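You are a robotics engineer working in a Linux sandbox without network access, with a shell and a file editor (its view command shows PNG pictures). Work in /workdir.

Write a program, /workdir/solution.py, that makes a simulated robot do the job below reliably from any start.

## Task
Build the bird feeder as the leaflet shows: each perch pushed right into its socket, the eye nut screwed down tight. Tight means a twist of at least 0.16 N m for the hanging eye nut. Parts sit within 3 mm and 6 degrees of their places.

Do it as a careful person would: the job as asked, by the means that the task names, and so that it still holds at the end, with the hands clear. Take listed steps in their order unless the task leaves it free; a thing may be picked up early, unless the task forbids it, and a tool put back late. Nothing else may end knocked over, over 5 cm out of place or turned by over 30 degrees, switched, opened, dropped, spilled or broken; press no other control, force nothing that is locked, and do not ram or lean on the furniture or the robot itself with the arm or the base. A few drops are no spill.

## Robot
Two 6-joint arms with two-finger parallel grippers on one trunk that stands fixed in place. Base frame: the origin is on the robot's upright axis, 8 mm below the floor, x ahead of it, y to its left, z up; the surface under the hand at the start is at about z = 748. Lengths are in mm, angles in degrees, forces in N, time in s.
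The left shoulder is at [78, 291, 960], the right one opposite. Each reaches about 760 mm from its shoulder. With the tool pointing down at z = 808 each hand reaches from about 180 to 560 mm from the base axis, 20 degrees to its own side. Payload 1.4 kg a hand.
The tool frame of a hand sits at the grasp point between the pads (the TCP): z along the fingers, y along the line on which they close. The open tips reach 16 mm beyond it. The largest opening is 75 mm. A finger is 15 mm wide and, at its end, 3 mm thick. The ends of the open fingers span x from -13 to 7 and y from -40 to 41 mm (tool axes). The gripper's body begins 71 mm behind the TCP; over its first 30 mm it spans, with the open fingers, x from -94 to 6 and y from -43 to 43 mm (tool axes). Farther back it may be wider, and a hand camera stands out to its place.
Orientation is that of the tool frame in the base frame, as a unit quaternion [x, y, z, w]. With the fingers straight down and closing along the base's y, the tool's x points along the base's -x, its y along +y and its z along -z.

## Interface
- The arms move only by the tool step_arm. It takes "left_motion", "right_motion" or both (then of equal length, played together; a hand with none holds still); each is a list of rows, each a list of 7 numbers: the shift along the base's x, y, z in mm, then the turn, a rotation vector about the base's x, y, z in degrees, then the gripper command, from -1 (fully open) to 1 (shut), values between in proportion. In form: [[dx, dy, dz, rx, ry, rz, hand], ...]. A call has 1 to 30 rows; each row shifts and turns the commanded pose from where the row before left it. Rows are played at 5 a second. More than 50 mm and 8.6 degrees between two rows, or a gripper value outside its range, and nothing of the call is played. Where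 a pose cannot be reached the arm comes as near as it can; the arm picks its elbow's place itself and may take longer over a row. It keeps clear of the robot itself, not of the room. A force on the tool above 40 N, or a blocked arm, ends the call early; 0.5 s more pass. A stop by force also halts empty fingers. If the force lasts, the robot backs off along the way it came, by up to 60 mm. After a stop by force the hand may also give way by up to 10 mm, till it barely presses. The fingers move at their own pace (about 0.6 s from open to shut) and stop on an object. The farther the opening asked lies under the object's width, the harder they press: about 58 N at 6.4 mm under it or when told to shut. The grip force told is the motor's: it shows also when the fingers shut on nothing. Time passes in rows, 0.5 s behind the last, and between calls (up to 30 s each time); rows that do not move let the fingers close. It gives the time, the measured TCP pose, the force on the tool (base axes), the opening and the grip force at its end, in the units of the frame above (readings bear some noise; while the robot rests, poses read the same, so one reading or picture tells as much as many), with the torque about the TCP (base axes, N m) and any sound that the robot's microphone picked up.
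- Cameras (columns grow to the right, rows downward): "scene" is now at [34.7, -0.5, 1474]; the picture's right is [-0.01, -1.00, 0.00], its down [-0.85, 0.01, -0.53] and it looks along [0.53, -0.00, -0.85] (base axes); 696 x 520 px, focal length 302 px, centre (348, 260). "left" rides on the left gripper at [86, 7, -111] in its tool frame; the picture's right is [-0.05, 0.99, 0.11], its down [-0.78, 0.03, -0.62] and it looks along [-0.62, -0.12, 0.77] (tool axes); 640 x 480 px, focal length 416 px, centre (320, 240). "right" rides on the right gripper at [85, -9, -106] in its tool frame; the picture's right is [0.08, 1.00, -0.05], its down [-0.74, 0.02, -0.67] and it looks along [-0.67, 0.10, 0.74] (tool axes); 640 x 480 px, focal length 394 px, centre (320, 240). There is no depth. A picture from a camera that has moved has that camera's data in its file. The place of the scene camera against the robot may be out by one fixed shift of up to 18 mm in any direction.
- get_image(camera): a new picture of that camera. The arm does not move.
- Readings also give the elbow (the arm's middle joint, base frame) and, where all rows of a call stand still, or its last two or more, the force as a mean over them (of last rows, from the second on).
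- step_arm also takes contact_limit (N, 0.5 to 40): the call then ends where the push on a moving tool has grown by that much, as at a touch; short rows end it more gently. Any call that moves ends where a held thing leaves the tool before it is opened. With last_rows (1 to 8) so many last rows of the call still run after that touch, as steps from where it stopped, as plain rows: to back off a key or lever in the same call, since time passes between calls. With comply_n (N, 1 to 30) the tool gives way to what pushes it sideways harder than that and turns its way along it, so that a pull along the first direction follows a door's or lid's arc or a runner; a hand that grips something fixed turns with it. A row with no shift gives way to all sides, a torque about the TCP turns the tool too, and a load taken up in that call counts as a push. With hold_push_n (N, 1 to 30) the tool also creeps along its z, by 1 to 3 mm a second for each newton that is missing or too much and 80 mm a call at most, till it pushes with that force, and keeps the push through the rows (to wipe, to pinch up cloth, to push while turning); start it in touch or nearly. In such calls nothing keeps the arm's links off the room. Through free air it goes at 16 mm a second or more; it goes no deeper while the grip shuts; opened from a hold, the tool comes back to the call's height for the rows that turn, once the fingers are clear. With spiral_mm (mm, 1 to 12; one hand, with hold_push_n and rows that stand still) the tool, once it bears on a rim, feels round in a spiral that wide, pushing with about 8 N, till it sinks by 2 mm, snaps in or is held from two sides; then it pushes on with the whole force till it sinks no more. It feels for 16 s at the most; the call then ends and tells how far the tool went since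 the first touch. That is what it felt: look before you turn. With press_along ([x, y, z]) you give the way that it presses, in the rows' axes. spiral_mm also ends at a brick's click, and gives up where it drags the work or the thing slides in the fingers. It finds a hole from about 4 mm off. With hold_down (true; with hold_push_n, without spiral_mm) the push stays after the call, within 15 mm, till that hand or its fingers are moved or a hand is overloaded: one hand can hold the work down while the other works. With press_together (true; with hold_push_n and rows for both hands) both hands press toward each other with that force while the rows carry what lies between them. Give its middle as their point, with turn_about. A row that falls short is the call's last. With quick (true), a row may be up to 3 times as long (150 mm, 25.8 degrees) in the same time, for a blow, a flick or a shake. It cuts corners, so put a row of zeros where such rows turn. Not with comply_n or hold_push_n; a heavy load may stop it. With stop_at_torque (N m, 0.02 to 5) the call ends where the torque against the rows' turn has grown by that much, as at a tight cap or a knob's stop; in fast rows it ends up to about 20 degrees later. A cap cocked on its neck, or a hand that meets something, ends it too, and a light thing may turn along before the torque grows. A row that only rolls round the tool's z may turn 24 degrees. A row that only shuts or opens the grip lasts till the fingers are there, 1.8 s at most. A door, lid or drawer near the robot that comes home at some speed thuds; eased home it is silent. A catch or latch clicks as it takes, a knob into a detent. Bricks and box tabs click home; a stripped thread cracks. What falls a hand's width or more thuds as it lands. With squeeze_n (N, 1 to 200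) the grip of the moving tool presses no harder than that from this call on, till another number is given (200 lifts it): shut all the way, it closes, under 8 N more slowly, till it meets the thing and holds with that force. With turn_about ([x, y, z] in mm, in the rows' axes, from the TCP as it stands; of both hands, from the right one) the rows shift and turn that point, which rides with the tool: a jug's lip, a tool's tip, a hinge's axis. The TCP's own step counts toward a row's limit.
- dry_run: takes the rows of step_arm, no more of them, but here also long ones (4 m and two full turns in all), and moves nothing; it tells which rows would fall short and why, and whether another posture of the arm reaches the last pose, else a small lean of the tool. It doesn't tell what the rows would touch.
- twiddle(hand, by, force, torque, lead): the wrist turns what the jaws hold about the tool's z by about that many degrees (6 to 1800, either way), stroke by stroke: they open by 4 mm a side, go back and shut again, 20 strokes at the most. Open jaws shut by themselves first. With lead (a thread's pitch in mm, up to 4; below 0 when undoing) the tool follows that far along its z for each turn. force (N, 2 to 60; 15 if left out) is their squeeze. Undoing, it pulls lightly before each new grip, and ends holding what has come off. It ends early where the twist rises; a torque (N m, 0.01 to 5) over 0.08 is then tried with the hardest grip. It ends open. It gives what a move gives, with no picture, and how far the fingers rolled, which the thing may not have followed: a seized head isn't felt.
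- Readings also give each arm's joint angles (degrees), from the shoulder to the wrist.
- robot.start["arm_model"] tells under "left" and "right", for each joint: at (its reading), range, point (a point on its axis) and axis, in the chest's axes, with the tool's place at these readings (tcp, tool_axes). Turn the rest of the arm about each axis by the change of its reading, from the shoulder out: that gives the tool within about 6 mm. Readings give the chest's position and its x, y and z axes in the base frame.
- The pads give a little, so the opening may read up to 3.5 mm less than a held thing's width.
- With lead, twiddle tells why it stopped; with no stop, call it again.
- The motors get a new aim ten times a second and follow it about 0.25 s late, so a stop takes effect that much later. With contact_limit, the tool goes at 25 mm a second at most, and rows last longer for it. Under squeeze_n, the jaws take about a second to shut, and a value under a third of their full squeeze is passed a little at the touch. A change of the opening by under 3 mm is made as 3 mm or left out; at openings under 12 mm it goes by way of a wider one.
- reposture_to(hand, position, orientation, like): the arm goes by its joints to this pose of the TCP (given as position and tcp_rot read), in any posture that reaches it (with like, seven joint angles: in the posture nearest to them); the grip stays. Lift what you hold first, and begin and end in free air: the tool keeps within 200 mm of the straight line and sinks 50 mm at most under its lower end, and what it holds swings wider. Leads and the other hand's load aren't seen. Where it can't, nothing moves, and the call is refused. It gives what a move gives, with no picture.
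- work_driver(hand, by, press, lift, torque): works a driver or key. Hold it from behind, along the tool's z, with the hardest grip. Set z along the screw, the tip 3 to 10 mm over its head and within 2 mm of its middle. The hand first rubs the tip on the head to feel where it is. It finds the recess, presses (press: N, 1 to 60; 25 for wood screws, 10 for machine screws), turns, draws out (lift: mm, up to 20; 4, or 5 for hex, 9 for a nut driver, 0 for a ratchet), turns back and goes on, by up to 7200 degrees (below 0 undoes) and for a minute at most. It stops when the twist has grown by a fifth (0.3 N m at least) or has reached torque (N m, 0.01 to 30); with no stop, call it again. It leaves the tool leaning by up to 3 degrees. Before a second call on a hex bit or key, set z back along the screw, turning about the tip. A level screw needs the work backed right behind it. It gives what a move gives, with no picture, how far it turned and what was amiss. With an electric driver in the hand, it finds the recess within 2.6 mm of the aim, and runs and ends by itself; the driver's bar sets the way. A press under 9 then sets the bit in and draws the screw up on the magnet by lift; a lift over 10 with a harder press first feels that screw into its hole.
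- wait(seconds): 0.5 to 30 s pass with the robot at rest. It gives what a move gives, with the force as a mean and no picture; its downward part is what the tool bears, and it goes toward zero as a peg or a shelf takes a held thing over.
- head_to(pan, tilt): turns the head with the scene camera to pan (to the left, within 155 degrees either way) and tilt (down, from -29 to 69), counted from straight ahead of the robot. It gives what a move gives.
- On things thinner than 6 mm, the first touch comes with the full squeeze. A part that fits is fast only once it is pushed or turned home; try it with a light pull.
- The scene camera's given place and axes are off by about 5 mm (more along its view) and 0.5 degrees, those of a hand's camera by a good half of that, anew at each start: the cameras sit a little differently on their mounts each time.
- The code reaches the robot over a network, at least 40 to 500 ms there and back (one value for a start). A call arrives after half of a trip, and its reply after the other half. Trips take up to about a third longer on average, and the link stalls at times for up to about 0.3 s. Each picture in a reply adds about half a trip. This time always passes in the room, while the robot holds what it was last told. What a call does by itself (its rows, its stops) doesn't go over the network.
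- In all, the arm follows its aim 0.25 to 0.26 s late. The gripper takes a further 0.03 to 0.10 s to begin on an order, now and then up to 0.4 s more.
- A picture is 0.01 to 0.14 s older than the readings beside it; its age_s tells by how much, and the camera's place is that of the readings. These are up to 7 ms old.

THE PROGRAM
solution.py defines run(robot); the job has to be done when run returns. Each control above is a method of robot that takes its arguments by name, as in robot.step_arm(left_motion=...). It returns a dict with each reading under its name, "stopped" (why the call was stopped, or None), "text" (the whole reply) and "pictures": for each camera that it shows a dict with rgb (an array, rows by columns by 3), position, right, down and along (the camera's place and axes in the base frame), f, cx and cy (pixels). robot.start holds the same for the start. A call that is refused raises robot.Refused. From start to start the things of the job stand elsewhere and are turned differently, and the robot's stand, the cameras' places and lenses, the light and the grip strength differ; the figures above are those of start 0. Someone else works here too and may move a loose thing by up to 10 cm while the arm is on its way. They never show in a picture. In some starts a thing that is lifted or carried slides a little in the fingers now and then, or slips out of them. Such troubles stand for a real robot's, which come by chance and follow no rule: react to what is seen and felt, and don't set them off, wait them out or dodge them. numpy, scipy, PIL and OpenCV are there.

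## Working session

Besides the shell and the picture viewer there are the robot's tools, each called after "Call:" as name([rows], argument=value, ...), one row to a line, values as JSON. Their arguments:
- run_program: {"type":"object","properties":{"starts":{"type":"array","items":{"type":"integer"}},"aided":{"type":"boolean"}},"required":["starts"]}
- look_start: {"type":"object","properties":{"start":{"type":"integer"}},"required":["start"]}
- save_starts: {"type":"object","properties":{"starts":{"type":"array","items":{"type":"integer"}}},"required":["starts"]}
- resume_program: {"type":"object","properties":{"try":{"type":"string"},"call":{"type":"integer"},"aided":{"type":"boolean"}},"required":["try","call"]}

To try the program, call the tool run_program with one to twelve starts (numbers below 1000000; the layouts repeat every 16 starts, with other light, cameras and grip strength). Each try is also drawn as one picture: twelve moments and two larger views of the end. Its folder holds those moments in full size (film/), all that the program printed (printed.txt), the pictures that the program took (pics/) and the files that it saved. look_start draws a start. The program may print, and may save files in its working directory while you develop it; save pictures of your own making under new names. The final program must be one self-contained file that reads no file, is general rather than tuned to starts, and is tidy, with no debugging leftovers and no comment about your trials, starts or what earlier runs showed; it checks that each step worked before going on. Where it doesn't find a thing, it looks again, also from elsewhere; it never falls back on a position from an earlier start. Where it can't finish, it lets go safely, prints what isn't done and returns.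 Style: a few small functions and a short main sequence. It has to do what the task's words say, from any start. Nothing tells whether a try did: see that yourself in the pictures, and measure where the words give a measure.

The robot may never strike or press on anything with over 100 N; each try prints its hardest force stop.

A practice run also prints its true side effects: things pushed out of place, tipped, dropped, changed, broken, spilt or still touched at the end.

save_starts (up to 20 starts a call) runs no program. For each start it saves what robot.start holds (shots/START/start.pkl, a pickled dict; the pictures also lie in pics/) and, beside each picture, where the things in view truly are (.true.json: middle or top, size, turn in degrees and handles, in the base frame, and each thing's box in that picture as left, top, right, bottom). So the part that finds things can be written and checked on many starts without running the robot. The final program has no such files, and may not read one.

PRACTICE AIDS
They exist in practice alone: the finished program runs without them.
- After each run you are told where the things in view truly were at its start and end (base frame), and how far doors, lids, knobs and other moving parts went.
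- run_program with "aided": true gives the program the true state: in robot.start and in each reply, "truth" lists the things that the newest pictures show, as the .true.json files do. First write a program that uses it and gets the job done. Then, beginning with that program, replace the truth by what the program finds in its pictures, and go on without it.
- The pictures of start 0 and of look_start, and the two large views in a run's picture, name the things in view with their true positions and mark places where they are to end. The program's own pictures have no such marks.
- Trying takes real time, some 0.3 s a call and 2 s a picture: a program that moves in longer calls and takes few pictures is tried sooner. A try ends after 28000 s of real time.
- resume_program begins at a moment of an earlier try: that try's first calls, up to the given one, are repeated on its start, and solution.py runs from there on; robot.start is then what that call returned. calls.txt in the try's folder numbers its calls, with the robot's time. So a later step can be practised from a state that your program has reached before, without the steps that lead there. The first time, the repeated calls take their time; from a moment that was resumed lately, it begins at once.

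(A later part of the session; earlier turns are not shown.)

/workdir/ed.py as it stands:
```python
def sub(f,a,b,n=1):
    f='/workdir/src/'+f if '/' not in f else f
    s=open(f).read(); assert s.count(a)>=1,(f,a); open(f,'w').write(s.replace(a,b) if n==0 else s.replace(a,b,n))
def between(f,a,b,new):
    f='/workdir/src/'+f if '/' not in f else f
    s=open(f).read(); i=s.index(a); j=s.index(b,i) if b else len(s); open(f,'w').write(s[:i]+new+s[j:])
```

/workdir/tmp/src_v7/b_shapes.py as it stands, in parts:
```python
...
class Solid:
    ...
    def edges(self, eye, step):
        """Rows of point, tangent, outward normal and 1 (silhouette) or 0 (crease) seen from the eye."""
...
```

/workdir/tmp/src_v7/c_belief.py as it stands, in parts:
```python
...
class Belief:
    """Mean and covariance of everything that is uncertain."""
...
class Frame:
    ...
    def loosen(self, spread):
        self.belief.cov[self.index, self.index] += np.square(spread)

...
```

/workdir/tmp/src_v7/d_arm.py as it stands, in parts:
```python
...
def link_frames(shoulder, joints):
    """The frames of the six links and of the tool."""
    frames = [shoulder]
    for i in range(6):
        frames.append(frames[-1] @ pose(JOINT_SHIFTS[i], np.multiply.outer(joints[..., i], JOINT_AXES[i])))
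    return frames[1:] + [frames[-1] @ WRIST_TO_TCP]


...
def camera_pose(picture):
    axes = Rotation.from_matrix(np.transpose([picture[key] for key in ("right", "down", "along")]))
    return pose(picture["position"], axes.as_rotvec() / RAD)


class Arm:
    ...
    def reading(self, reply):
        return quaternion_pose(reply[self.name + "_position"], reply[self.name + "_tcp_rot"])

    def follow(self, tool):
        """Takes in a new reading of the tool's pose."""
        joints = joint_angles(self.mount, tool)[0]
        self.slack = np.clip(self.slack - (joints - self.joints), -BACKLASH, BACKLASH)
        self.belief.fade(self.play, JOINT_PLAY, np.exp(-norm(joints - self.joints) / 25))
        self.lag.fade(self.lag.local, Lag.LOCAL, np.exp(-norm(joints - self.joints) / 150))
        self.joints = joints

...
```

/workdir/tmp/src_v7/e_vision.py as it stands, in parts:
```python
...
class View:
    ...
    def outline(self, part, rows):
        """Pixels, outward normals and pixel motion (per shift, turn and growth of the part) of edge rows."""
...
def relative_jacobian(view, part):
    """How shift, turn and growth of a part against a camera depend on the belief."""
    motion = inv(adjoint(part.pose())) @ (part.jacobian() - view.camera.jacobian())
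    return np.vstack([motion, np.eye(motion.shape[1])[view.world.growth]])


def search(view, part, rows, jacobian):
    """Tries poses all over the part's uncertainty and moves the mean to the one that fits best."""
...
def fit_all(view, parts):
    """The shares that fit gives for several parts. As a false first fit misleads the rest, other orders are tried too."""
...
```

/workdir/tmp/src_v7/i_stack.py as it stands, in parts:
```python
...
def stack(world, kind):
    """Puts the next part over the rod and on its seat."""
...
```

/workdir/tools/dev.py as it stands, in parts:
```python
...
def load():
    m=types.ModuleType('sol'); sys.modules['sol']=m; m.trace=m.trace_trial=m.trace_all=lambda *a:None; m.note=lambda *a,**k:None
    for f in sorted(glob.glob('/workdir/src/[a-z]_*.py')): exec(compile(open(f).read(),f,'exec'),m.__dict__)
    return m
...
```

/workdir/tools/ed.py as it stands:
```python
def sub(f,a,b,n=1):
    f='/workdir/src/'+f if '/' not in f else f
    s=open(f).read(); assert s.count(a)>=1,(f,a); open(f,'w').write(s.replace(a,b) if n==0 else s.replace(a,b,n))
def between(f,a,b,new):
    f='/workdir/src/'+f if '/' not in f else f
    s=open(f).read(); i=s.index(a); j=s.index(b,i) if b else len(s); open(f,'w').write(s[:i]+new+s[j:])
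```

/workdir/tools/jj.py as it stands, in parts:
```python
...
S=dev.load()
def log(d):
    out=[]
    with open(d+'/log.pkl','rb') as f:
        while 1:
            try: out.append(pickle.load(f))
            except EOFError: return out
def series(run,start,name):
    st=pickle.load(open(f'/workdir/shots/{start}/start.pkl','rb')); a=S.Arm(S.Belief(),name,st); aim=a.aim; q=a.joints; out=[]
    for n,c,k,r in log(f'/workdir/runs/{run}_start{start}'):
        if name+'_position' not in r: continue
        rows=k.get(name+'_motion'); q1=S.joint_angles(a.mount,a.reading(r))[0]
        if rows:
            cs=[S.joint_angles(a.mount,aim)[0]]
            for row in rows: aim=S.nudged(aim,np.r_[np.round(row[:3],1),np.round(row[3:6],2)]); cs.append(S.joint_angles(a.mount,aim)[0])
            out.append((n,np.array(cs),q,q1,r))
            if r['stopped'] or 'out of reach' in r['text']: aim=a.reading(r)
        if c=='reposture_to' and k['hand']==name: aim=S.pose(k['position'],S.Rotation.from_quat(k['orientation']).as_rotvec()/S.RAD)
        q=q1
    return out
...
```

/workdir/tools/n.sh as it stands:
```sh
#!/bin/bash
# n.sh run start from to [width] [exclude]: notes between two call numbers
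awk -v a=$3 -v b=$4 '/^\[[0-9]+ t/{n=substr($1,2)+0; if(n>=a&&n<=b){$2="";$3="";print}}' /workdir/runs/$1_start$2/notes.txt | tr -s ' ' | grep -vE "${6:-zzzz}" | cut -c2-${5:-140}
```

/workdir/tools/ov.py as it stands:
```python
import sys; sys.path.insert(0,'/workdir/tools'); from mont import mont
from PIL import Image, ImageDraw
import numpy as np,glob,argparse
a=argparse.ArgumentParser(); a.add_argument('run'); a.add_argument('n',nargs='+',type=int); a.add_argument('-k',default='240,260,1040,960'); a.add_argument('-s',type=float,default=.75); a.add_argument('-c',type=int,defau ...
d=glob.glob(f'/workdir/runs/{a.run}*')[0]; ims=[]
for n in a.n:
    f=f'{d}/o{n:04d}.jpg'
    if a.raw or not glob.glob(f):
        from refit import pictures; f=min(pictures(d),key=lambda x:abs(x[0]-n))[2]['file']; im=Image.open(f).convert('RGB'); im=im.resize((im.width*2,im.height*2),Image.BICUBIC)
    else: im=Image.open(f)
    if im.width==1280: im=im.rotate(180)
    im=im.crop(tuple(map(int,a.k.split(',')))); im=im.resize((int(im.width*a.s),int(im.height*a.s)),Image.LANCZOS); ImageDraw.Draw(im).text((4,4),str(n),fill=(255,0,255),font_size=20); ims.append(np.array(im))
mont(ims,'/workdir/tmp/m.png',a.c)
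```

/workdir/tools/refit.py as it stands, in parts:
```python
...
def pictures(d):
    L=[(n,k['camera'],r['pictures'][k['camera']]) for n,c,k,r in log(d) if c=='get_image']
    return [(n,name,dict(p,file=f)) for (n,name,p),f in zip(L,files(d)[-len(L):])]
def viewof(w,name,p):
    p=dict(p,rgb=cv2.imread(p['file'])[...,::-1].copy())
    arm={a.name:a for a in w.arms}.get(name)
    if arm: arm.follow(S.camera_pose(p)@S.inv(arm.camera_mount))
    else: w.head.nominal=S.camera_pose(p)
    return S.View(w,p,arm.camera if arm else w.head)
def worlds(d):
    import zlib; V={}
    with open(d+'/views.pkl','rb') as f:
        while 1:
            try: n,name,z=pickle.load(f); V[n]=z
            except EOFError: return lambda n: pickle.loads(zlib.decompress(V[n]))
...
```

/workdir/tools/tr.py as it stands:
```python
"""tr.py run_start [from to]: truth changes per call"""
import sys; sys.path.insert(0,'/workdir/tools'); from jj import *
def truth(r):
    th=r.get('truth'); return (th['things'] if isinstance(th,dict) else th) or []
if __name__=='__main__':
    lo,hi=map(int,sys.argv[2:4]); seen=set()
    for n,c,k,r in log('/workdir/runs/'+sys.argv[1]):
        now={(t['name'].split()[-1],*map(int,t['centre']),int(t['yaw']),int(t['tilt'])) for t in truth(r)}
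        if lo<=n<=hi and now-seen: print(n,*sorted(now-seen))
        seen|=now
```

View /workdir/runs/034_start19/film.png

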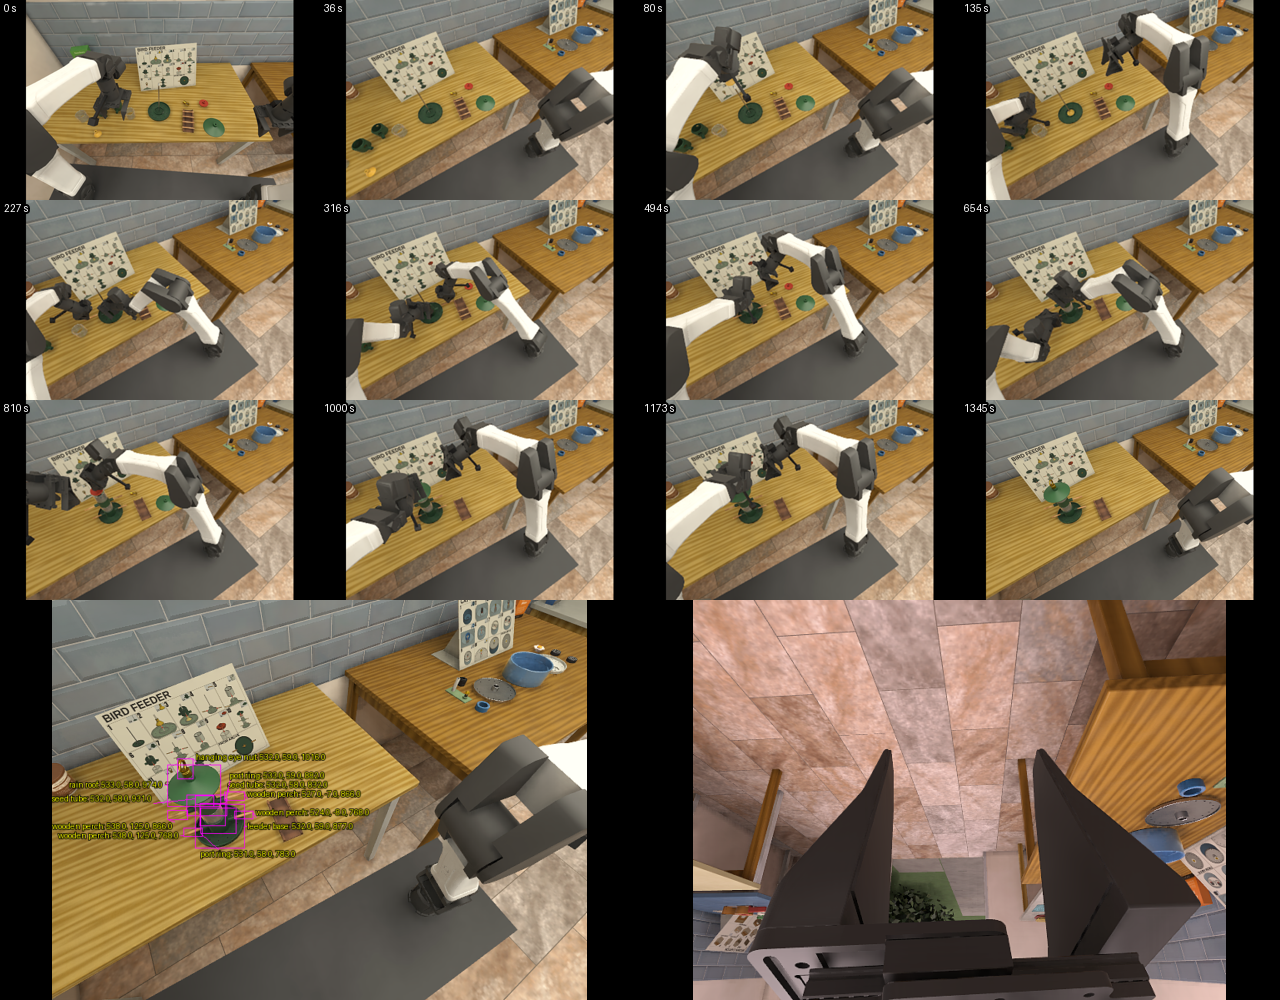

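```bash
cd /workdir && cat > tools/snd.py <<'E'
import sys,glob,re; sys.path.insert(0,'/workdir/tools'); from jj import *
for d in sorted(glob.glob(f'/workdir/runs/{sys.argv[1]}*')):
    out=[]
    for n,c,k,r in log(d):
        for l in r['text'].splitlines():
            if re.search('sound|heard|thud|click|crack',l): out.append(f'{n}:{l[:70]}')
    if out: print(d[-8:],out[:8])
E
python tools/snd.py 034; grep -E "TROUBLE" runs/034_start{16,17,19,31}/notes.txt | cut -c1-120; tools/n.sh 034 18 0 60 230 'settle'
```

```text
runs/034_start16/notes.txt:[405 t758 w1134] TROUBLE the jaws missed the lid
runs/034_start17/notes.txt:[157 t344 w493] TROUBLE the left arm is held back
0 STEP finding the parts
4 look4 scene
4 found base 2.06 [500.82 110.34 745.85]
4 found roof 2.12 [648.89 -28. 745.71]
4 found ring 2.07 [559.56 505.28 745.66]
4 found ring 2.0 [591.31 369.07 745.62]
4 found lid 2.07 [485.8 269.15 745.57]
4 found cone 2.0 [445.8 406.57 745.55]
4 found tube 2.02 [ 578.68 -262.04 745.64]
4 found tube 1.91 [385.46 203.42 745.72]
4 found perch 1.96 [513.87 -19.07 761.56]
4 found perch 1.86 [443.99 -40.96 762.32]
6 look6 scene base:.82/1 roof:.92/1 ring:.84/0 ring:.90/0 lid:.88/0 cone:.93/0 tube:.90/0 tube:.88/0 perch:.92/0 perch:.87/0
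6 found nut 1.9 [ 593.44 -138.29 760.85]
10 look8 scene base:.79/1 roof:.90/1 ring:.87/2 ring:.89/1 lid:.94/0 cone:.92/0 tube:.90/1 tube:.87/0 perch:.91/1 perch:.87/4 nut:.83/0
10 look10 left base:.89/3 roof:.98/29 tube:.78/6 perch:.89/9 perch:.76/19 nut:.84/8
10 found perch 2.16 [528.87 -21.39 761.97]
10 found perch 2.16 [457.64 -32.18 762.16]
12 look12 left base:.82/21 roof:.96/4 ring:.94/2 lid:.92/3 tube:.79/4 tube:.36/17! perch:.86/3 perch:.75/12 nut:.63/1 perch:.92/1 perch:.87/0
12 LOST tube 0.67 0 [367.94 203.86 743.24]
12 found tube 2.02 [366.53 202.42 742.79]
30 look14 left base:.85/9 roof:.99/2 ring:.88/2 ring:.77/8
30 look16 left base:.87/3 roof:.94/1 ring:.85/11 ring:.78/1 lid:.92/1 cone:.94/3 tube:.91/1
30 look18 left ring:.87/0 ring:.82/3 lid:.90/1 cone:.91/0
30 look21 right base:.87/3 roof:.95/4 ring:.86/6 ring:.81/1 lid:.82/7 cone:.88/0 perch:.78/18 nut:.81/3 perch:.89/4 perch:.94/2 tube:.75/2
30 look23 right base:.81/0 roof:.97/10 ring:.73/2 tube:.85/1 perch:.84/2 perch:.75/18 nut:.87/3 perch:.84/1 perch:.85/2 tube:.76/2
30 look25 right roof:.96/3 tube:.94/6 nut:.84/1 perch:.97/9
30 look27 right roof:.94/6 tube:.83/1 perch:.86/4 perch:.80/11 nut:.90/1 perch:.74/0 perch:.92/2
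30 look29 right tube:.84/9
30 CHECKPOINT finding_the_parts call 30
30 STEP mapping the table
30 ROOM 5.0 0.99 746.95
30 CHECKPOINT mapping_the_table call 30
30 STEP making room round the base
30 LINE 70 [3 3 3 0 0 0 0 4 2 0 0 0 0 0 0 1 2 3]
30 CHECKPOINT making_room_round_the_base call 30
30 STEP cone
30 FETCH cone 7.72 left -40.0 55.0
33 look32 left base:.69/1 roof:.85/1 ring:.85/6 ring:.83/3 lid:.93/2 cone:.88/1 tube:.71/0 perch:.57/16 perch:.00/0! nut:.58/1 perch:.51/5 perch:.19/2! tube:.75/2
35 look34 left cone:.92/3
36 grip cone 13.5 [-0.1 -0.67 0.68 -0.15 -0.2 -0.23]
38 stand by 100 300 5 0.58
41 look40 left base:.76/3 cone:.95/5
41 look41 right base:.04/1! cone:.59/19
41 watch [0.77] [ 0.13 -0.58 0.25 0.3 -0.05 0.6 ]
46 look45 left base:.79/1 cone:.97/1
46 look46 right base:.02/3! cone:.55/12
46 watch [0.76] [ 0.41 -0.51 0.07 -0.02 0.02 0.94]
46 line up [ 0.98 -1.18 -4.72]
49 look48 left base:.47/4! cone:.96/1
49 look49 right base:.02/1! cone:.58/2
49 watch [0.77] [ 0.62 -0.51 0.05 0.03 -0.07 1.01]
49 line up [ 0.93 -1.03 -5.22]
50 thrust 0.42
51 pressed 0.87
52 pressed 1.02
54 entered 0.26 [ 1.07 -0.38 -0.26]
57 look56 left base:.92/6 cone:.96/1
57 look57 right base:.18/46! cone:.61/2
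57 watch [0.79] [ 0.59 -0.29 0.15 0.45 0.19 1.41]
60 look59 left base:.89/13 cone:.96/0
60 look60 right base:.01/2! cone:.56/1
60 watch [0.76] [ 0.69 -0.32 0.08 0.46 0.34 1.45]
60 line up [ 0.72 -0.5 -5.41]
```

```bash
cd /workdir && python tools/ov.py 034_start18 40 41 48 57 -k 0,0,1280,960 -s 0.45 -c 2
```

```text
(no output)
```

View /workdir/tmp/m.png

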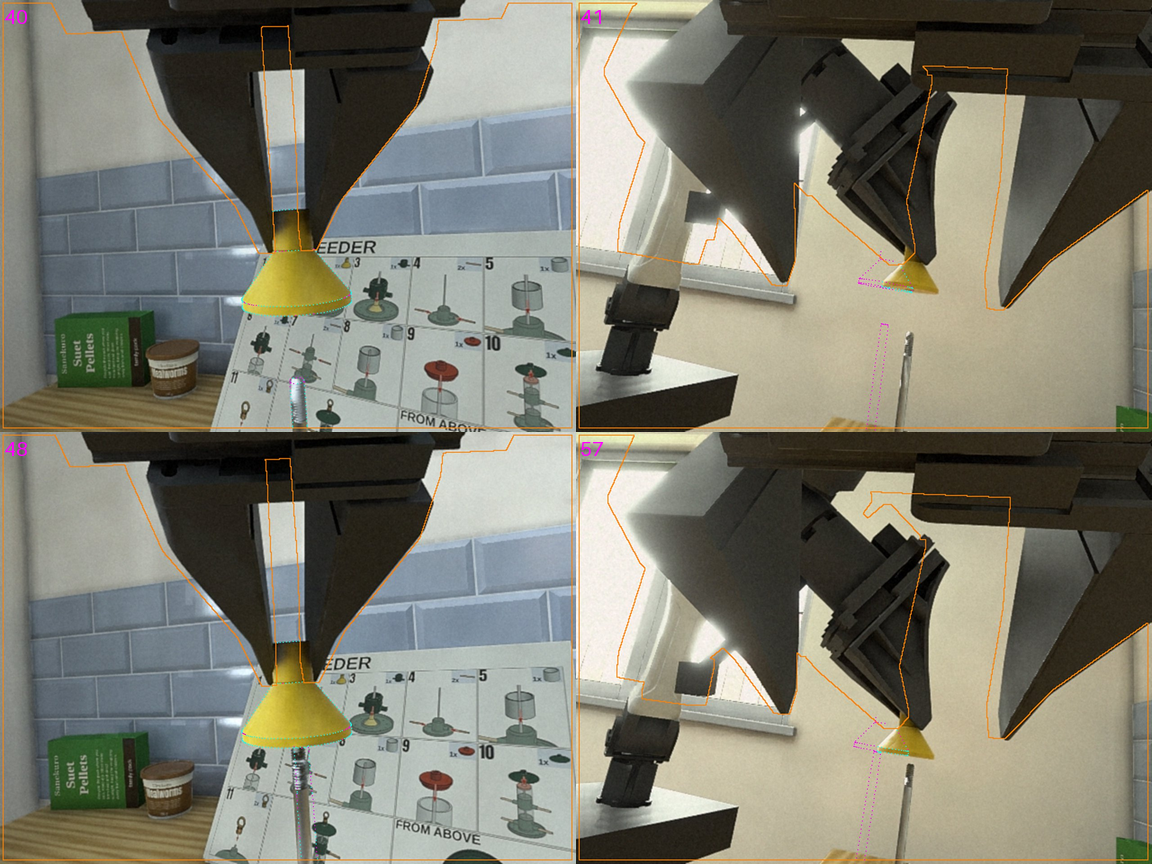

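```bash
cd /workdir && cat > tmp/q.py <<'E'
import sys; sys.path.insert(0,'/workdir/tools'); from refit import *
d='/workdir/runs/034_start18'; P={n:(name,p) for n,name,p in pictures(d)}; W=worlds(d); L={n:(c,k,r) for n,c,k,r in log(d)}
for n in (23,29,41):
    w=W(n); v=viewof(w,*P[n]); a=w.arms[1]; b=w.stack[0] if w.stack else w.parts[0]; B=w.belief; sd=np.sqrt(np.diag(B.cov))
    print(n,'q',a.joints,'posture',a.posture); print('  off',B.mean[a.offsets],sd[a.offsets],'sh',B.mean[a.shoulder.index],'cam',B.mean[a.camera.index])
rows=v.edges(b); px,nn,mo=v.outline(b,rows); J=S.relative_jacobian(v,b); print(np.sqrt(np.diag(mo[0]@J@B.cov@J.T@mo[0].T)))
print(L[39][2]['text']); print(a.camera_mount, S.inv(a.reading(L[39][2]))@S.camera_pose(P[41][1]))
E
python tmp/q.py
```

```text
23 q [ 35.39 -16.56  98.95  78.07  -0.08   0.39] posture [35.1, -16.6, 0.0, 99.1, 77.9, 89.8, 0.4]
  off [ 0.65  0.1   0.17  3.92 -0.63 -1.43] [0.37 0.62 0.66 0.89 0.54 0.41] sh [10.23 -7.74  0.36  0.04 -0.09  0.24] cam [-1.47 -0.17  0.03  0.44 -0.04  0.06]
29 q [-34.79 -16.7   98.26  77.75  -0.19   0.07] posture [-34.7, -16.5, 0.0, 98.3, 77.6, 89.8, -0.2]
  off [ 0.35 -0.98  0.71  4.5  -1.   -2.18] [0.33 0.28 0.6  0.62 0.28 0.31] sh [12.91 -6.9  -2.04 -0.28 -0.39  0.12] cam [-2.69  0.38  1.37  0.69  0.08  0.34]
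41 q [ 14.57  52.16  30.83  81.41 -59.99 -77.72] posture [14.5, 52.1, 0.0, 30.9, 81.1, 29.9, -77.5]
  off [ 0.39 -0.81  0.69  4.6  -0.84 -2.29] [0.32 0.27 0.6  0.61 0.27 0.31] sh [15.27 -6.17 -3.56 -0.07 -0.43  0.14] cam [-2.77 -0.05  0.71  0.59  0.04  0.37]
[3.64 5.03]
t: 90.1
left_position: [483.4, 100.9, 1053.3]
left_tcp_rot: [-0.219, 0.853, 0.118, 0.458]
left_contact_force: [-2.6, 4.7, -3.1]
left_torque: [-0.09, 0.01, -0.04]
left_grip_width: 13.5
left_gripper_force: 23.7
left_joint angles: [38.2, 23.5, 0.0, 70.3, 55.7, 140.2, 52.5]
left_elbow: [159.0, 222.0, 1202.0]
right_position: [521.3, -53.6, 1022.8]
right_tcp_rot: [0.665, -0.545, -0.359, -0.362]
right_contact_force: [7.4, 2.3, 1.1]
right_torque: [0.0, -0.18, -0.06]
right_grip_width: 75.1
right_gripper_force: 0.0
right_joint angles: [14.5, 52.1, 0.0, 30.9, 81.1, 29.9, -77.5]
right_elbow: [281.1, -243.0, 1121.8]
right joints allow a turn about the tool's z of: [10.0, -40.0]
chest position: [0.0, -0.2, 960.0]
chest axes: [[1.0, 0.0, 0.0], [0.0, 1.0, 0.0], [0.0, 0.0, 1.0]]
head pan, tilt: [-28.0, 56.0]
[[   0.15   -0.73   -0.67   78.76]
 [   0.99    0.09    0.12   -4.93]
 [  -0.03   -0.68    0.73 -107.03]
 [   0.      0.      0.      1.  ]] [[   0.15   -0.73   -0.67   79.54]
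 [   0.99    0.09    0.12   -4.29]
 [  -0.03   -0.68    0.74 -106.59]
 [   0.      0.      0.      1.  ]]
```

```bash
cd /workdir && cat > tmp/q.py <<'E'
import sys; sys.path.insert(0,'/workdir/tools'); from refit import *
d='/workdir/runs/034_start18'; P={n:(name,p) for n,name,p in pictures(d)}; W=worlds(d); L={n:(c,k,r) for n,c,k,r in log(d)}
w=W(41); a=w.arms[1]; B=w.belief
def show(): sd=np.sqrt(np.diag(B.cov)); print('  off',B.mean[a.offsets],'sh',B.mean[a.shoulder.index],'cam',B.mean[a.camera.index])
B.cov[a.offsets[3:],a.offsets[3:]]+=4; a.shoulder.loosen((5,5,5,.3,.3,.3)); sur={}; S.trace=lambda v,p,r,sh,su:sur.update({sh:su})
for n in (41,21,23,25,27,29,41):
    old=W(n)
    for x,y in zip(w.arms,old.arms): x.follow(S.link_frames(y.mount,y.joints)[-1])
    v=viewof(w,*P[n]); sh=S.fit_all(v,[p for p in w.parts if n==41 or p.kind!='cone']); print(n,[f'{p.kind}:{s:.2f}/{sur.get(s,0):.0f}' for p,s in sh.items() if s is not None]); show()
for n in range(37,40):
    c,k,r=L[n]; print(n,c,list(k),r['right_joint angles'],r['right_contact_force'])
for n in range(99,108):
    c,k,r=L[n]; print(n,c,list(k),r['right_joint angles'],r['right_contact_force'],r['right_position'],r['left_position'])
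E
python tmp/q.py; python tools/tr.py 034_start18 30 145
```

```text
41 ['base:0.86/6', 'cone:0.81/22']
  off [ 0.39 -0.88  0.5   7.83  0.44 -4.8 ] sh [ 7.13 -4.08  4.27 -0.09 -0.72  0.39] cam [-2.96  0.3   1.55  0.57  0.08  0.42]
21 ['base:0.85/3', 'roof:0.95/10', 'ring:0.87/12', 'ring:0.81/1', 'lid:0.75/37', 'perch:0.82/8', 'nut:0.00/0', 'perch:0.87/14', 'perch:0.87/17', 'tube:0.80/8']
  off [ 0.48 -1.19 -1.24  6.54 -0.11 -1.4 ] sh [ 12.08 -17.59  -9.58  -0.51  -0.23   1.  ] cam [-2.83  6.93  7.21  0.29  0.54  0.75]
23 ['base:0.83/2', 'roof:0.91/1', 'ring:0.75/9', 'tube:0.84/2', 'perch:0.85/2', 'perch:0.85/3', 'nut:0.82/0', 'perch:0.80/0', 'perch:0.84/1']
  off [ 0.46 -1.13 -1.31  6.53 -0.1  -1.45] sh [ 11.52 -16.04  -9.52  -0.57  -0.14   0.78] cam [-2.94  7.52  7.08  0.25  0.68  0.84]
25 ['roof:0.96/5', 'tube:0.95/4', 'nut:0.88/1', 'perch:0.98/3']
  off [ 0.48 -1.25 -1.27  6.76  0.06 -1.71] sh [ 10.9  -14.   -10.47  -0.41  -0.19   0.55] cam [-3.4   7.93  7.05  0.29  0.74  0.94]
27 ['roof:0.93/9', 'tube:0.81/2', 'perch:0.90/1', 'perch:0.87/3', 'perch:0.74/0', 'perch:0.85/2']
  off [ 0.45 -1.18 -1.42  7.1   0.1  -1.86] sh [ 12.79 -12.42 -11.47  -0.3   -0.34   0.5 ] cam [-2.74  8.03  6.83  0.28  0.81  0.99]
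29 ['tube:0.83/20']
  off [ 0.45 -1.15 -1.65  7.5   0.32 -1.98] sh [ 13.47 -10.66 -12.81  -0.09  -0.43   0.46] cam [-2.82  8.14  6.58  0.25  0.86  1.05]
41 ['base:0.88/4', 'cone:0.88/2']
  off [ 0.43 -1.14 -1.94  7.72  0.32 -2.04] sh [ 13.33 -10.94 -13.85  -0.09  -0.44   0.45] cam [-2.61  8.6   6.91  0.31  0.86  1.08]
37 step_arm ['left_motion'] [-94.6, -15.7, 0.0, 98.4, 78.3, 90.5, 0.3] [0.4, -1.4, 1.0]
38 step_arm ['left_motion'] [-94.6, -15.7, 0.0, 98.4, 78.3, 90.5, 0.3] [-0.1, -1.7, -0.8]
39 step_arm ['right_motion'] [14.5, 52.1, 0.0, 30.9, 81.1, 29.9, -77.5] [7.4, 2.3, 1.1]
99 step_arm ['left_motion'] [14.6, 52.1, 0.0, 31.1, 80.3, 29.9, -77.5] [2.2, 0.9, 0.8] [522.9, -52.6, 1022.0] [572.9, 365.3, 852.3]
100 reposture_to ['hand', 'position', 'orientation', 'like'] [14.6, 52.1, 0.0, 31.1, 80.6, 29.9, -77.5] [-0.3, 0.1, -0.8] [522.0, -52.6, 1021.8] [572.1, 365.5, 852.4]
101 step_arm ['left_motion', 'right_motion'] [14.7, 52.5, 0.0, 29.8, 78.6, 30.0, -77.2] [-9.2, -0.5, -3.4] [530.7, -50.2, 1026.2] [573.9, 367.2, 855.2]
102 step_arm ['left_motion'] [14.6, 52.5, 0.0, 29.6, 78.6, 30.0, -77.2] [-3.8, 1.1, -1.7] [531.0, -50.5, 1026.8] [573.0, 367.6, 856.8]
103 step_arm ['left_motion'] [14.6, 52.5, 0.0, 29.6, 78.6, 30.0, -77.2] [-2.8, 0.1, -1.2] [531.0, -50.5, 1026.8] [566.6, 307.6, 897.5]
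104 step_arm ['left_motion'] [14.6, 52.5, 0.0, 29.6, 78.6, 30.0, -77.2] [-3.5, 0.2, -1.3] [531.0, -50.4, 1026.8] [41.2, 520.4, 1069.3]
105 step_arm ['right_motion'] [-90.1, -17.0, 0.0, 98.8, 77.6, 93.1, 2.3] [1.0, -2.2, 1.8] [52.2, -520.1, 1066.4] [40.9, 520.3, 1068.9]
106 reposture_to ['hand', 'position', 'orientation', 'like'] [-90.1, -17.0, 0.0, 98.8, 77.6, 93.0, 2.4] [-0.1, -0.7, 0.1] [52.4, -520.0, 1066.4] [40.9, 520.3, 1068.9]
107 step_arm ['left_motion', 'right_motion'] [-90.0, -17.0, 0.0, 98.8, 77.6, 93.1, 2.4] [-0.2, -1.2, 0.6] [52.6, -520.0, 1066.4] [40.9, 520.5, 1069.5]
36 ('cone', 429, 406, 757, -165, 0)
37 ('cone', 430, 407, 802, -165, 0)
38 ('cone', 488, 109, 1029, -96, 0) ('leaflet', 844, 174, 878, -97, 0)
39 ('cone', 488, 109, 1030, -96, 0)
42 ('cone', 488, 111, 1009, -96, 1)
43 ('cone', 487, 111, 1004, -96, 1)
44 ('cone', 487, 113, 1006, -96, 1)
47 ('cone', 486, 110, 1007, -97, 0)
50 ('cone', 488, 110, 1001, -97, 1)
52 ('cone', 488, 109, 1001, -97, 1)
55 ('cone', 488, 109, 1006, -97, 1)
58 ('cone', 486, 111, 1006, -98, 0)
61 ('cone', 487, 110, 1001, -98, 1)
63 ('cone', 484, 110, 1001, -98, 1)
64 ('cone', 487, 109, 1001, -98, 1)
66 ('cone', 487, 109, 1006, -98, 1)
69 ('cone', 487, 111, 1007, -98, 0)
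70 ('cone', 488, 112, 1005, -98, 0)
71 ('cone', 489, 112, 1005, -98, 0)
74 ('cone', 490, 109, 1001, -99, 1)
75 ('cone', 490, 110, 1001, -99, 0)
76 ('cone', 489, 109, 1001, -99, 1)
77 ('base', 491, 113, 862, 3, 0) ('cone', 490, 113, 993, -98, 1)
78 ('cone', 491, 113, 994, -98, 1)
81 ('base', 491, 113, 861, 3, 0) ('cone', 490, 113, 772, -99, 1)
82 ('cone', 490, 112, 761, -99, 1)
85 ('cone', 490, 112, 761, -99, 0)
89 ('pot', 895, 581, 781, -62, 0)
97 ('ring', 572, 369, 768, -57, 1)
98 ('ring', 622, 393, 775, -67, 79)
99 ('ring', 638, 404, 768, -69, 90)
```

```bash
cd /workdir && python - <<'E'
from ed import *
sub('./tools/jj.py',"st=pickle.load(open(f'/workdir/shots/{start}/start.pkl','rb')); a=S.Arm(S.Belief(),name,st); aim=a.aim; q=a.joints; out=[]\n    for n,c,k,r in log(f'/workdir/runs/{run}_start{start}'):\n        if name+'_position' not in r: continue",
"import zlib; n0,_,z=pickle.load(open(f'/workdir/runs/{run}_start{start}/views.pkl','rb')); a=pickle.loads(zlib.decompress(z)).arms[name=='right']; aim=a.aim; q=a.joints; out=[]\n    for n,c,k,r in log(f'/workdir/runs/{run}_start{start}'):\n        if name+'_position' not in r or n<=n0: continue")
E
python tools/jj.py 034 18 right 28 120; echo; python tools/jj.py 034 18 left 96 108; python - <<'E'
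import sys; sys.path.insert(0,'/workdir/tools'); from refit import *
L={n:(c,k,r) for n,c,k,r in log('/workdir/runs/034_start18')}
for n in (39,42,60,90,97,98,99,100,101): r=L[n][2]; print(n,r['right_joint angles'],r['right_contact_force'],r['right_position'],r['left_grip_width'])
print(L[99][2]['text'][:300]); print(L[98][2]['text'][-300:])
E
```

```text
28 5 -25.13 -0.83 -0.66 -0.79 -0.50  0.38 | -24.68 -0.33 -0.65 -0.65 -0.32  0.01 | -0.45 -0.50 -0.01 -0.14 -0.18  0.37
30 10 -60.46  0.11  0.77  0.46  0.52  0.05 | -59.81  0.73  0.05  0.68  0.70  0.58 | -0.66 -0.63  0.72 -0.22 -0.19 -0.52
39 28 109.13 66.77 -65.57  4.73 -61.03 -78.08 | 109.08 67.51 -67.00  2.33 -60.59 -77.87 |  0.05 -0.74  1.43  2.41 -0.45 -0.20
101 5  0.00 -0.52  0.07  0.06 -0.01 -0.00 |  0.02  0.56 -1.54 -1.81  0.02  0.20 | -0.01 -1.08  1.61  1.87 -0.03 -0.20
105 28 -109.84 -69.87 70.13 -1.50 60.27 77.66 | -104.78 -69.77 69.75 -1.45 63.06 79.69 | -5.06 -0.10  0.38 -0.04 -2.78 -2.03
107 5 -0.00 -0.12  0.04  0.05 -0.00 -0.00 |  0.06 -0.01  0.01 -0.01  0.01 -0.02 | -0.06 -0.10  0.02  0.06 -0.01  0.02
109 2 -5.07  0.60 -0.20  0.62 -3.28 -2.58 | -5.11  0.54 -0.44  0.42 -3.09 -2.50 |  0.05  0.06  0.24  0.20 -0.19 -0.08
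117 2  0.48 -0.53  0.79 -0.50  0.48  0.52 | -0.02 -0.10  0.27 -0.33 -0.02 -0.02 |  0.50 -0.43  0.52 -0.18  0.50  0.54
120 5 -0.01 -0.14  0.07  0.04  0.00 -0.00 |  0.14 -0.01  0.01  0.00  0.05  0.13 | -0.15 -0.13  0.07  0.03 -0.05 -0.13

96 14 -0.12 -0.26  1.02 -0.62  0.22  0.17 | -0.14  0.09  1.01 -0.91  0.24  0.29 |  0.02 -0.35  0.01  0.29 -0.02 -0.12
97 2  0.02 -0.35  0.01  0.29 -0.02 -0.12 |  0.04 -0.33  0.43  0.27  0.07  0.28 | -0.02 -0.02 -0.43  0.02 -0.09 -0.40
98 5  0.00 -5.89 -2.90  6.88 -1.13  0.06 | -0.09 -3.96 -3.49  7.93 -0.11 -0.26 |  0.10 -1.93  0.58 -1.05 -1.02  0.32
99 20 -32.12 -36.76 12.23 -5.20  4.94 34.89 | -0.20 -1.55 -0.72  1.21 -0.92 -0.72 | -31.92 -35.21 12.95 -6.41  5.87 35.61
101 5 -0.02 -0.73 -0.23 -0.11 -1.15  0.01 |  0.11  0.13 -0.67  0.30 -0.44 -0.36 | -0.14 -0.86  0.44 -0.41 -0.72  0.36
102 2 -0.14 -0.86  0.44 -0.41 -0.72  0.36 | -0.07 -0.01 -0.16  0.52 -0.42 -0.05 | -0.07 -0.85  0.60 -0.92 -0.29  0.41
103 7 -7.25  5.22 -18.19 25.01 -0.28 -14.03 | -7.01  4.97 -18.61 25.17 -0.16 -13.87 | -0.23  0.25  0.41 -0.16 -0.13 -0.16
104 19 108.72 -79.96 59.54 -7.67 61.95 99.63 | 108.44 -79.40 58.54 -6.79 61.67 99.31 |  0.27 -0.56  1.00 -0.89  0.28  0.32
107 5 -0.01 -0.27 -0.26 -0.35  0.00 -0.00 | -0.15 -0.06 -0.07 -0.03 -0.17  0.05 |  0.14 -0.20 -0.19 -0.32  0.17 -0.05
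108 2  0.29  0.24  0.95 -0.71  0.22 -0.33 |  0.14 -0.01  0.64 -0.46  0.15 -0.21 |  0.14  0.25  0.31 -0.25  0.08 -0.12
39 [14.5, 52.1, 0.0, 30.9, 81.1, 29.9, -77.5] [7.4, 2.3, 1.1] [521.3, -53.6, 1022.8] 13.5
42 [14.6, 52.1, 0.0, 31.0, 81.2, 29.9, -77.5] [3.4, 1.1, 0.5] [520.3, -53.3, 1021.6] 13.5Traceback (most recent call last):
  File "<stdin>", line 3, in <module>
KeyError: 'right_joint angles'
```

```bash
cd /workdir && python - <<'E'
import sys; sys.path.insert(0,'/workdir/tools'); from refit import *
A=[]
for st in (16,17,18,19,25,31):
    stop=min([n for n,c,k,r in log(f'/workdir/runs/034_start{st}') if c=='reposture_to']+[9999])
    for name in ('left','right'):
        for n,cs,q,q1,r in series('034',st,name):
            if n<stop-1 or n==stop-1 and not r['stopped']:
              if abs(q1-q).max()>15 and len(cs)<31:
                lag=cs[-1]-q1; A.append(lag)
                if abs(lag[3:]).max()>1.15 or abs(lag).max()>1.6: print(st,name[0],n,q1.round(),lag,r[name+'_grip_width'])
print(len(A),np.std(A,0))
E
```

```text
16 l 69 [-21.  28.  61.  50.  45.  43.] [ 0.34  0.29 -0.36 -0.36  1.49  0.44] 57.2
16 l 240 [-24.  18.  77.  32.  29.  22.] [-0.13 -1.42  0.38 -1.7   0.63  0.13] 57.1
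16 l 244 [-24.  22. 103.   2.  30.  24.] [ 0.05  0.17 -0.34 -1.28  1.02  0.33] 57.1
16 l 352 [-18.   9. 155. -51.  22.  81.] [ 0.06 -1.03  0.24  1.3   0.01  0.34] 18.5
16 l 553 [-19.  20.  94.  12.  50.  32.] [ 0.11  1.33 -0.87  2.33  0.36  0.56] 30.2
16 l 561 [-18.  22.  89.  18.  53.  36.] [ 0.08  1.3  -0.59  1.86  0.33  0.68] 5.9
16 l 570 [-19.  20.  94.  12.  49.  32.] [ 0.18  1.09 -0.3   1.51  0.6   0.19] 30.2
16 l 578 [-18.  22.  89.  18.  54.  36.] [-0.04  1.21 -0.16  1.25 -0.19  0.41] 5.9
16 l 587 [-19.  20.  94.  12.  50.  32.] [ 0.08  1.25 -0.28  1.33  0.15  0.43] 30.2
16 l 595 [-18.  22.  90.  17.  53.  36.] [ 0.08  1.25 -0.21  1.32  0.07  0.43] 5.9
16 l 622 [-19.  20.  94.  12.  49.  32.] [ 0.11  1.31 -0.32  1.29  0.46  0.25] 30.2
16 l 630 [-18.  22.  90.  17.  53.  36.] [ 0.01  1.18 -0.35  1.69 -0.01  0.69] 5.9
16 l 648 [-18.  22.  90.  17.  53.  36.] [-0.06  1.39 -0.61  1.6   0.15  0.69] 5.9
16 l 657 [-19.  20.  94.  12.  50.  32.] [-0.06  1.14 -0.41  1.33  0.09  0.16] 30.2
16 l 665 [-18.  22.  90.  17.  53.  36.] [ 0.11  1.47 -0.38  1.5   0.28  0.77] 5.9
16 r 507 [ 46.  19. 102. -11.  32.   8.] [ 0.13  0.55 -0.68 -1.46  0.42  0.12] 18.9
18 r 39 [ 15.  52.  31.  81. -60. -77.] [ 0.05 -0.74  1.43  2.41 -0.45 -0.2 ] 75.1
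19 l 9 [-28.  15.  67.  78.   0.  -0.] [-0.07  1.47 -1.8   0.32 -0.27  0.06] 75.0
19 l 69 [-29.  18.  76.  28.  -5.  -6.] [-0.15  0.48 -0.81 -1.25  0.15  0.4 ] 59.5
19 l 73 [-29.  33. 113. -23.  -6.  -6.] [-0.14  0.02 -0.26 -1.88 -0.25  0.21] 59.5
19 l 240 [-36.  29.  59.  46. -35. -30.] [ 0.07 -0.51  0.25 -1.77 -1.04 -0.31] 60.1
19 l 244 [-36.  28.  92.  13. -35. -30.] [ 0.02  0.07 -0.25 -1.36 -1.08 -0.17] 60.1
19 l 356 [-26.  26. 154. -76.  -1.  82.] [-0.3  -0.3   0.56 -1.24 -0.74 -0.2 ] 18.9
19 l 524 [-15.  22.  89.  12.  48.  24.] [ 0.19  1.67 -1.04  2.36 -0.12  0.85] 31.3
19 l 533 [-14.  24.  85.  17.  52.  28.] [ 0.12  1.71 -0.66  1.96  0.03  0.7 ] 6.2
19 l 541 [-15.  22.  89.  12.  48.  24.] [ 0.    1.64 -0.72  1.75 -0.04  0.8 ] 31.9
19 l 549 [-14.  24.  85.  17.  52.  28.] [-0.02  1.49 -0.25  1.29  0.08  0.54] 6.5
19 l 565 [-14.  24.  85.  16.  51.  27.] [ 0.2   1.63 -0.64  2.07  0.36  0.86] 6.5
19 l 591 [-15.  22.  89.  12.  47.  24.] [ 0.06  1.32 -0.5   1.82  0.29  0.34] 31.9
19 l 608 [-15.  22.  89.  12.  48.  24.] [-0.06  1.38 -0.14  1.54 -0.15  0.48] 31.9
19 l 616 [-14.  24.  85.  17.  52.  28.] [ 0.02  1.16 -0.18  1.29 -0.21  0.23] 6.2
19 l 625 [-15.  22.  89.  12.  47.  24.] [ 0.21  1.57 -0.53  1.72  0.35  0.38] 31.9
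19 l 634 [-14.  24.  86.  16.  51.  28.] [-0.01  1.5  -0.47  1.18  0.13  0.25] 6.2
19 l 642 [-15.  22.  90.  12.  48.  24.] [-0.14  1.38 -0.47  1.55 -0.11  0.3 ] 31.9
19 l 651 [-14.  24.  86.  16.  51.  27.] [-0.    1.29 -0.41  1.52 -0.05  0.45] 6.2
19 l 659 [-15.  22.  90.  12.  47.  23.] [ 0.12  1.51 -0.48  1.36  0.56  0.85] 31.9
19 r 436 [34. 37. 54. 39. -6. -0.] [ 0.2   0.06 -0.91 -1.29 -0.33 -0.36] 22.0
25 r 91 [ 15.  45.  40.  43. -32. -20.] [ 0.24 -1.05 -0.64 -1.42 -0.39  0.33] 56.5
25 r 95 [ 15.  51.  81.  -5. -32. -20.] [ 0.16  0.14  0.22 -2.26 -0.12 -0.11] 56.5
25 r 233 [ 60.  38. 106.   2.  45.  41.] [ 0.38  0.85 -0.12  1.15  0.69  0.9 ] 75.0
25 r 240 [ 20.  41.  46.  38. -10.  -7.] [-0.11 -0.17  1.12 -1.45 -0.42  0.32] 55.8
25 r 307 [23. 40. 78.  7.  1. -0.] [-0.13  0.33 -0.23 -1.91  0.23 -0.01] 56.8
25 r 534 [25. 43. 47. 40. 11.  7.] [ 0.4  -0.06  0.08 -1.41  0.43  0.39] 22.0
25 r 569 [ 26.  29.  90. -10.  14.   3.] [ 0.18  0.16  0.95 -1.78  0.2  -0.34] 18.8
25 r 596 [31. 42. 62. 21. 41. 20.] [ 0.26  1.23 -0.22  2.1   0.37  0.8 ] 30.0
25 r 604 [32. 46. 56. 26. 45. 24.] [ 0.36  0.92 -0.09  1.92  0.43  0.63] 5.8
25 r 612 [31. 43. 61. 22. 43. 21.] [ 1.2   0.69 -0.12  0.73 -1.32  0.42] 29.0
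25 r 620 [31. 45. 56. 27. 48. 24.] [ 1.4   1.06  0.23  0.7  -2.33  0.79] 5.2
31 l 40 [ 0. 45. 98.  9. 54. 54.] [-0.69 -0.63 -0.32  2.14  2.54 -0.35] 6.0
31 l 107 [-6. 15. 79. 38. 28. 19.] [ 0.63 -0.2  -0.34 -1.37  1.18  0.67] 60.0
31 l 275 [-3. 18. 76. 39. 39. 28.] [-0.03  0.51 -1.7  -0.28  1.11  0.32] 60.0
31 l 279 [ -3.  21. 103.   8.  40.  27.] [ 0.19  0.3  -0.14 -1.93  0.98 -0.23] 60.0
31 l 533 [-18.   5. 111.  -2. -17.  -9.] [-0.11  0.35  0.06 -1.6  -0.41  0.29] 31.5
31 l 562 [ 1. 17. 96. 13. 52. 28.] [ 0.31  0.82 -0.35  2.   -0.75 -0.48] 13.2
31 l 571 [ 2. 18. 94. 18. 55. 32.] [ 0.05  1.52 -1.06  2.07  0.25  0.96] 31.8
31 l 587 [ 2. 18. 94. 18. 54. 32.] [ 0.16  1.24 -0.67  1.6   0.8   0.67] 31.8
31 l 597 [ 1. 16. 97. 13. 51. 27.] [ 0.14  1.02 -0.3   1.34  0.44  0.66] 6.3
31 l 606 [ 2. 18. 94. 18. 55. 32.] [ 0.03  1.29 -0.51  2.01  0.02  0.87] 31.8
31 l 614 [ 1. 16. 98. 13. 51. 27.] [ 0.12  1.21 -0.51  2.04  0.13  0.98] 6.3
31 l 622 [ 2. 18. 94. 18. 55. 32.] [ 0.15  0.95 -0.36  1.86  0.3   0.77] 31.8
31 l 632 [ 1. 16. 98. 13. 51. 27.] [ 0.19  1.21 -0.58  2.05  0.44  1.11] 6.3
31 l 640 [ 2. 18. 94. 18. 55. 32.] [-0.01  1.03 -0.48  1.84 -0.12  0.51] 31.8
31 l 648 [ 1. 16. 98. 13. 51. 27.] [ 0.09  1.11 -0.26  1.43  0.42  0.9 ] 6.3
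31 l 657 [ 2. 18. 94. 18. 55. 32.] [ 0.13  1.18 -0.45  1.74 -0.22  0.57] 31.8
31 l 675 [ 2. 18. 94. 18. 55. 32.] [ 0.09  1.1  -0.59  1.46  0.46  0.6 ] 31.8
31 l 712 [ 95. -17. 100.  77.  -0.  -0.] [ 0.48  0.31 -1.66  0.98  0.44  0.77] 50.1
31 r 68 [ 14.  44.  40.  69. -59. -64.] [ 0.13  1.78 -3.28  2.39 -0.45 -0.44] 75.0
31 r 555 [ 27.  29.  43.  68. -31. -33.] [ 0.29 -0.68  2.17 -1.3  -0.29 -0.05] 62.1
469 [0.26 0.65 0.53 0.74 0.41 0.36]
```

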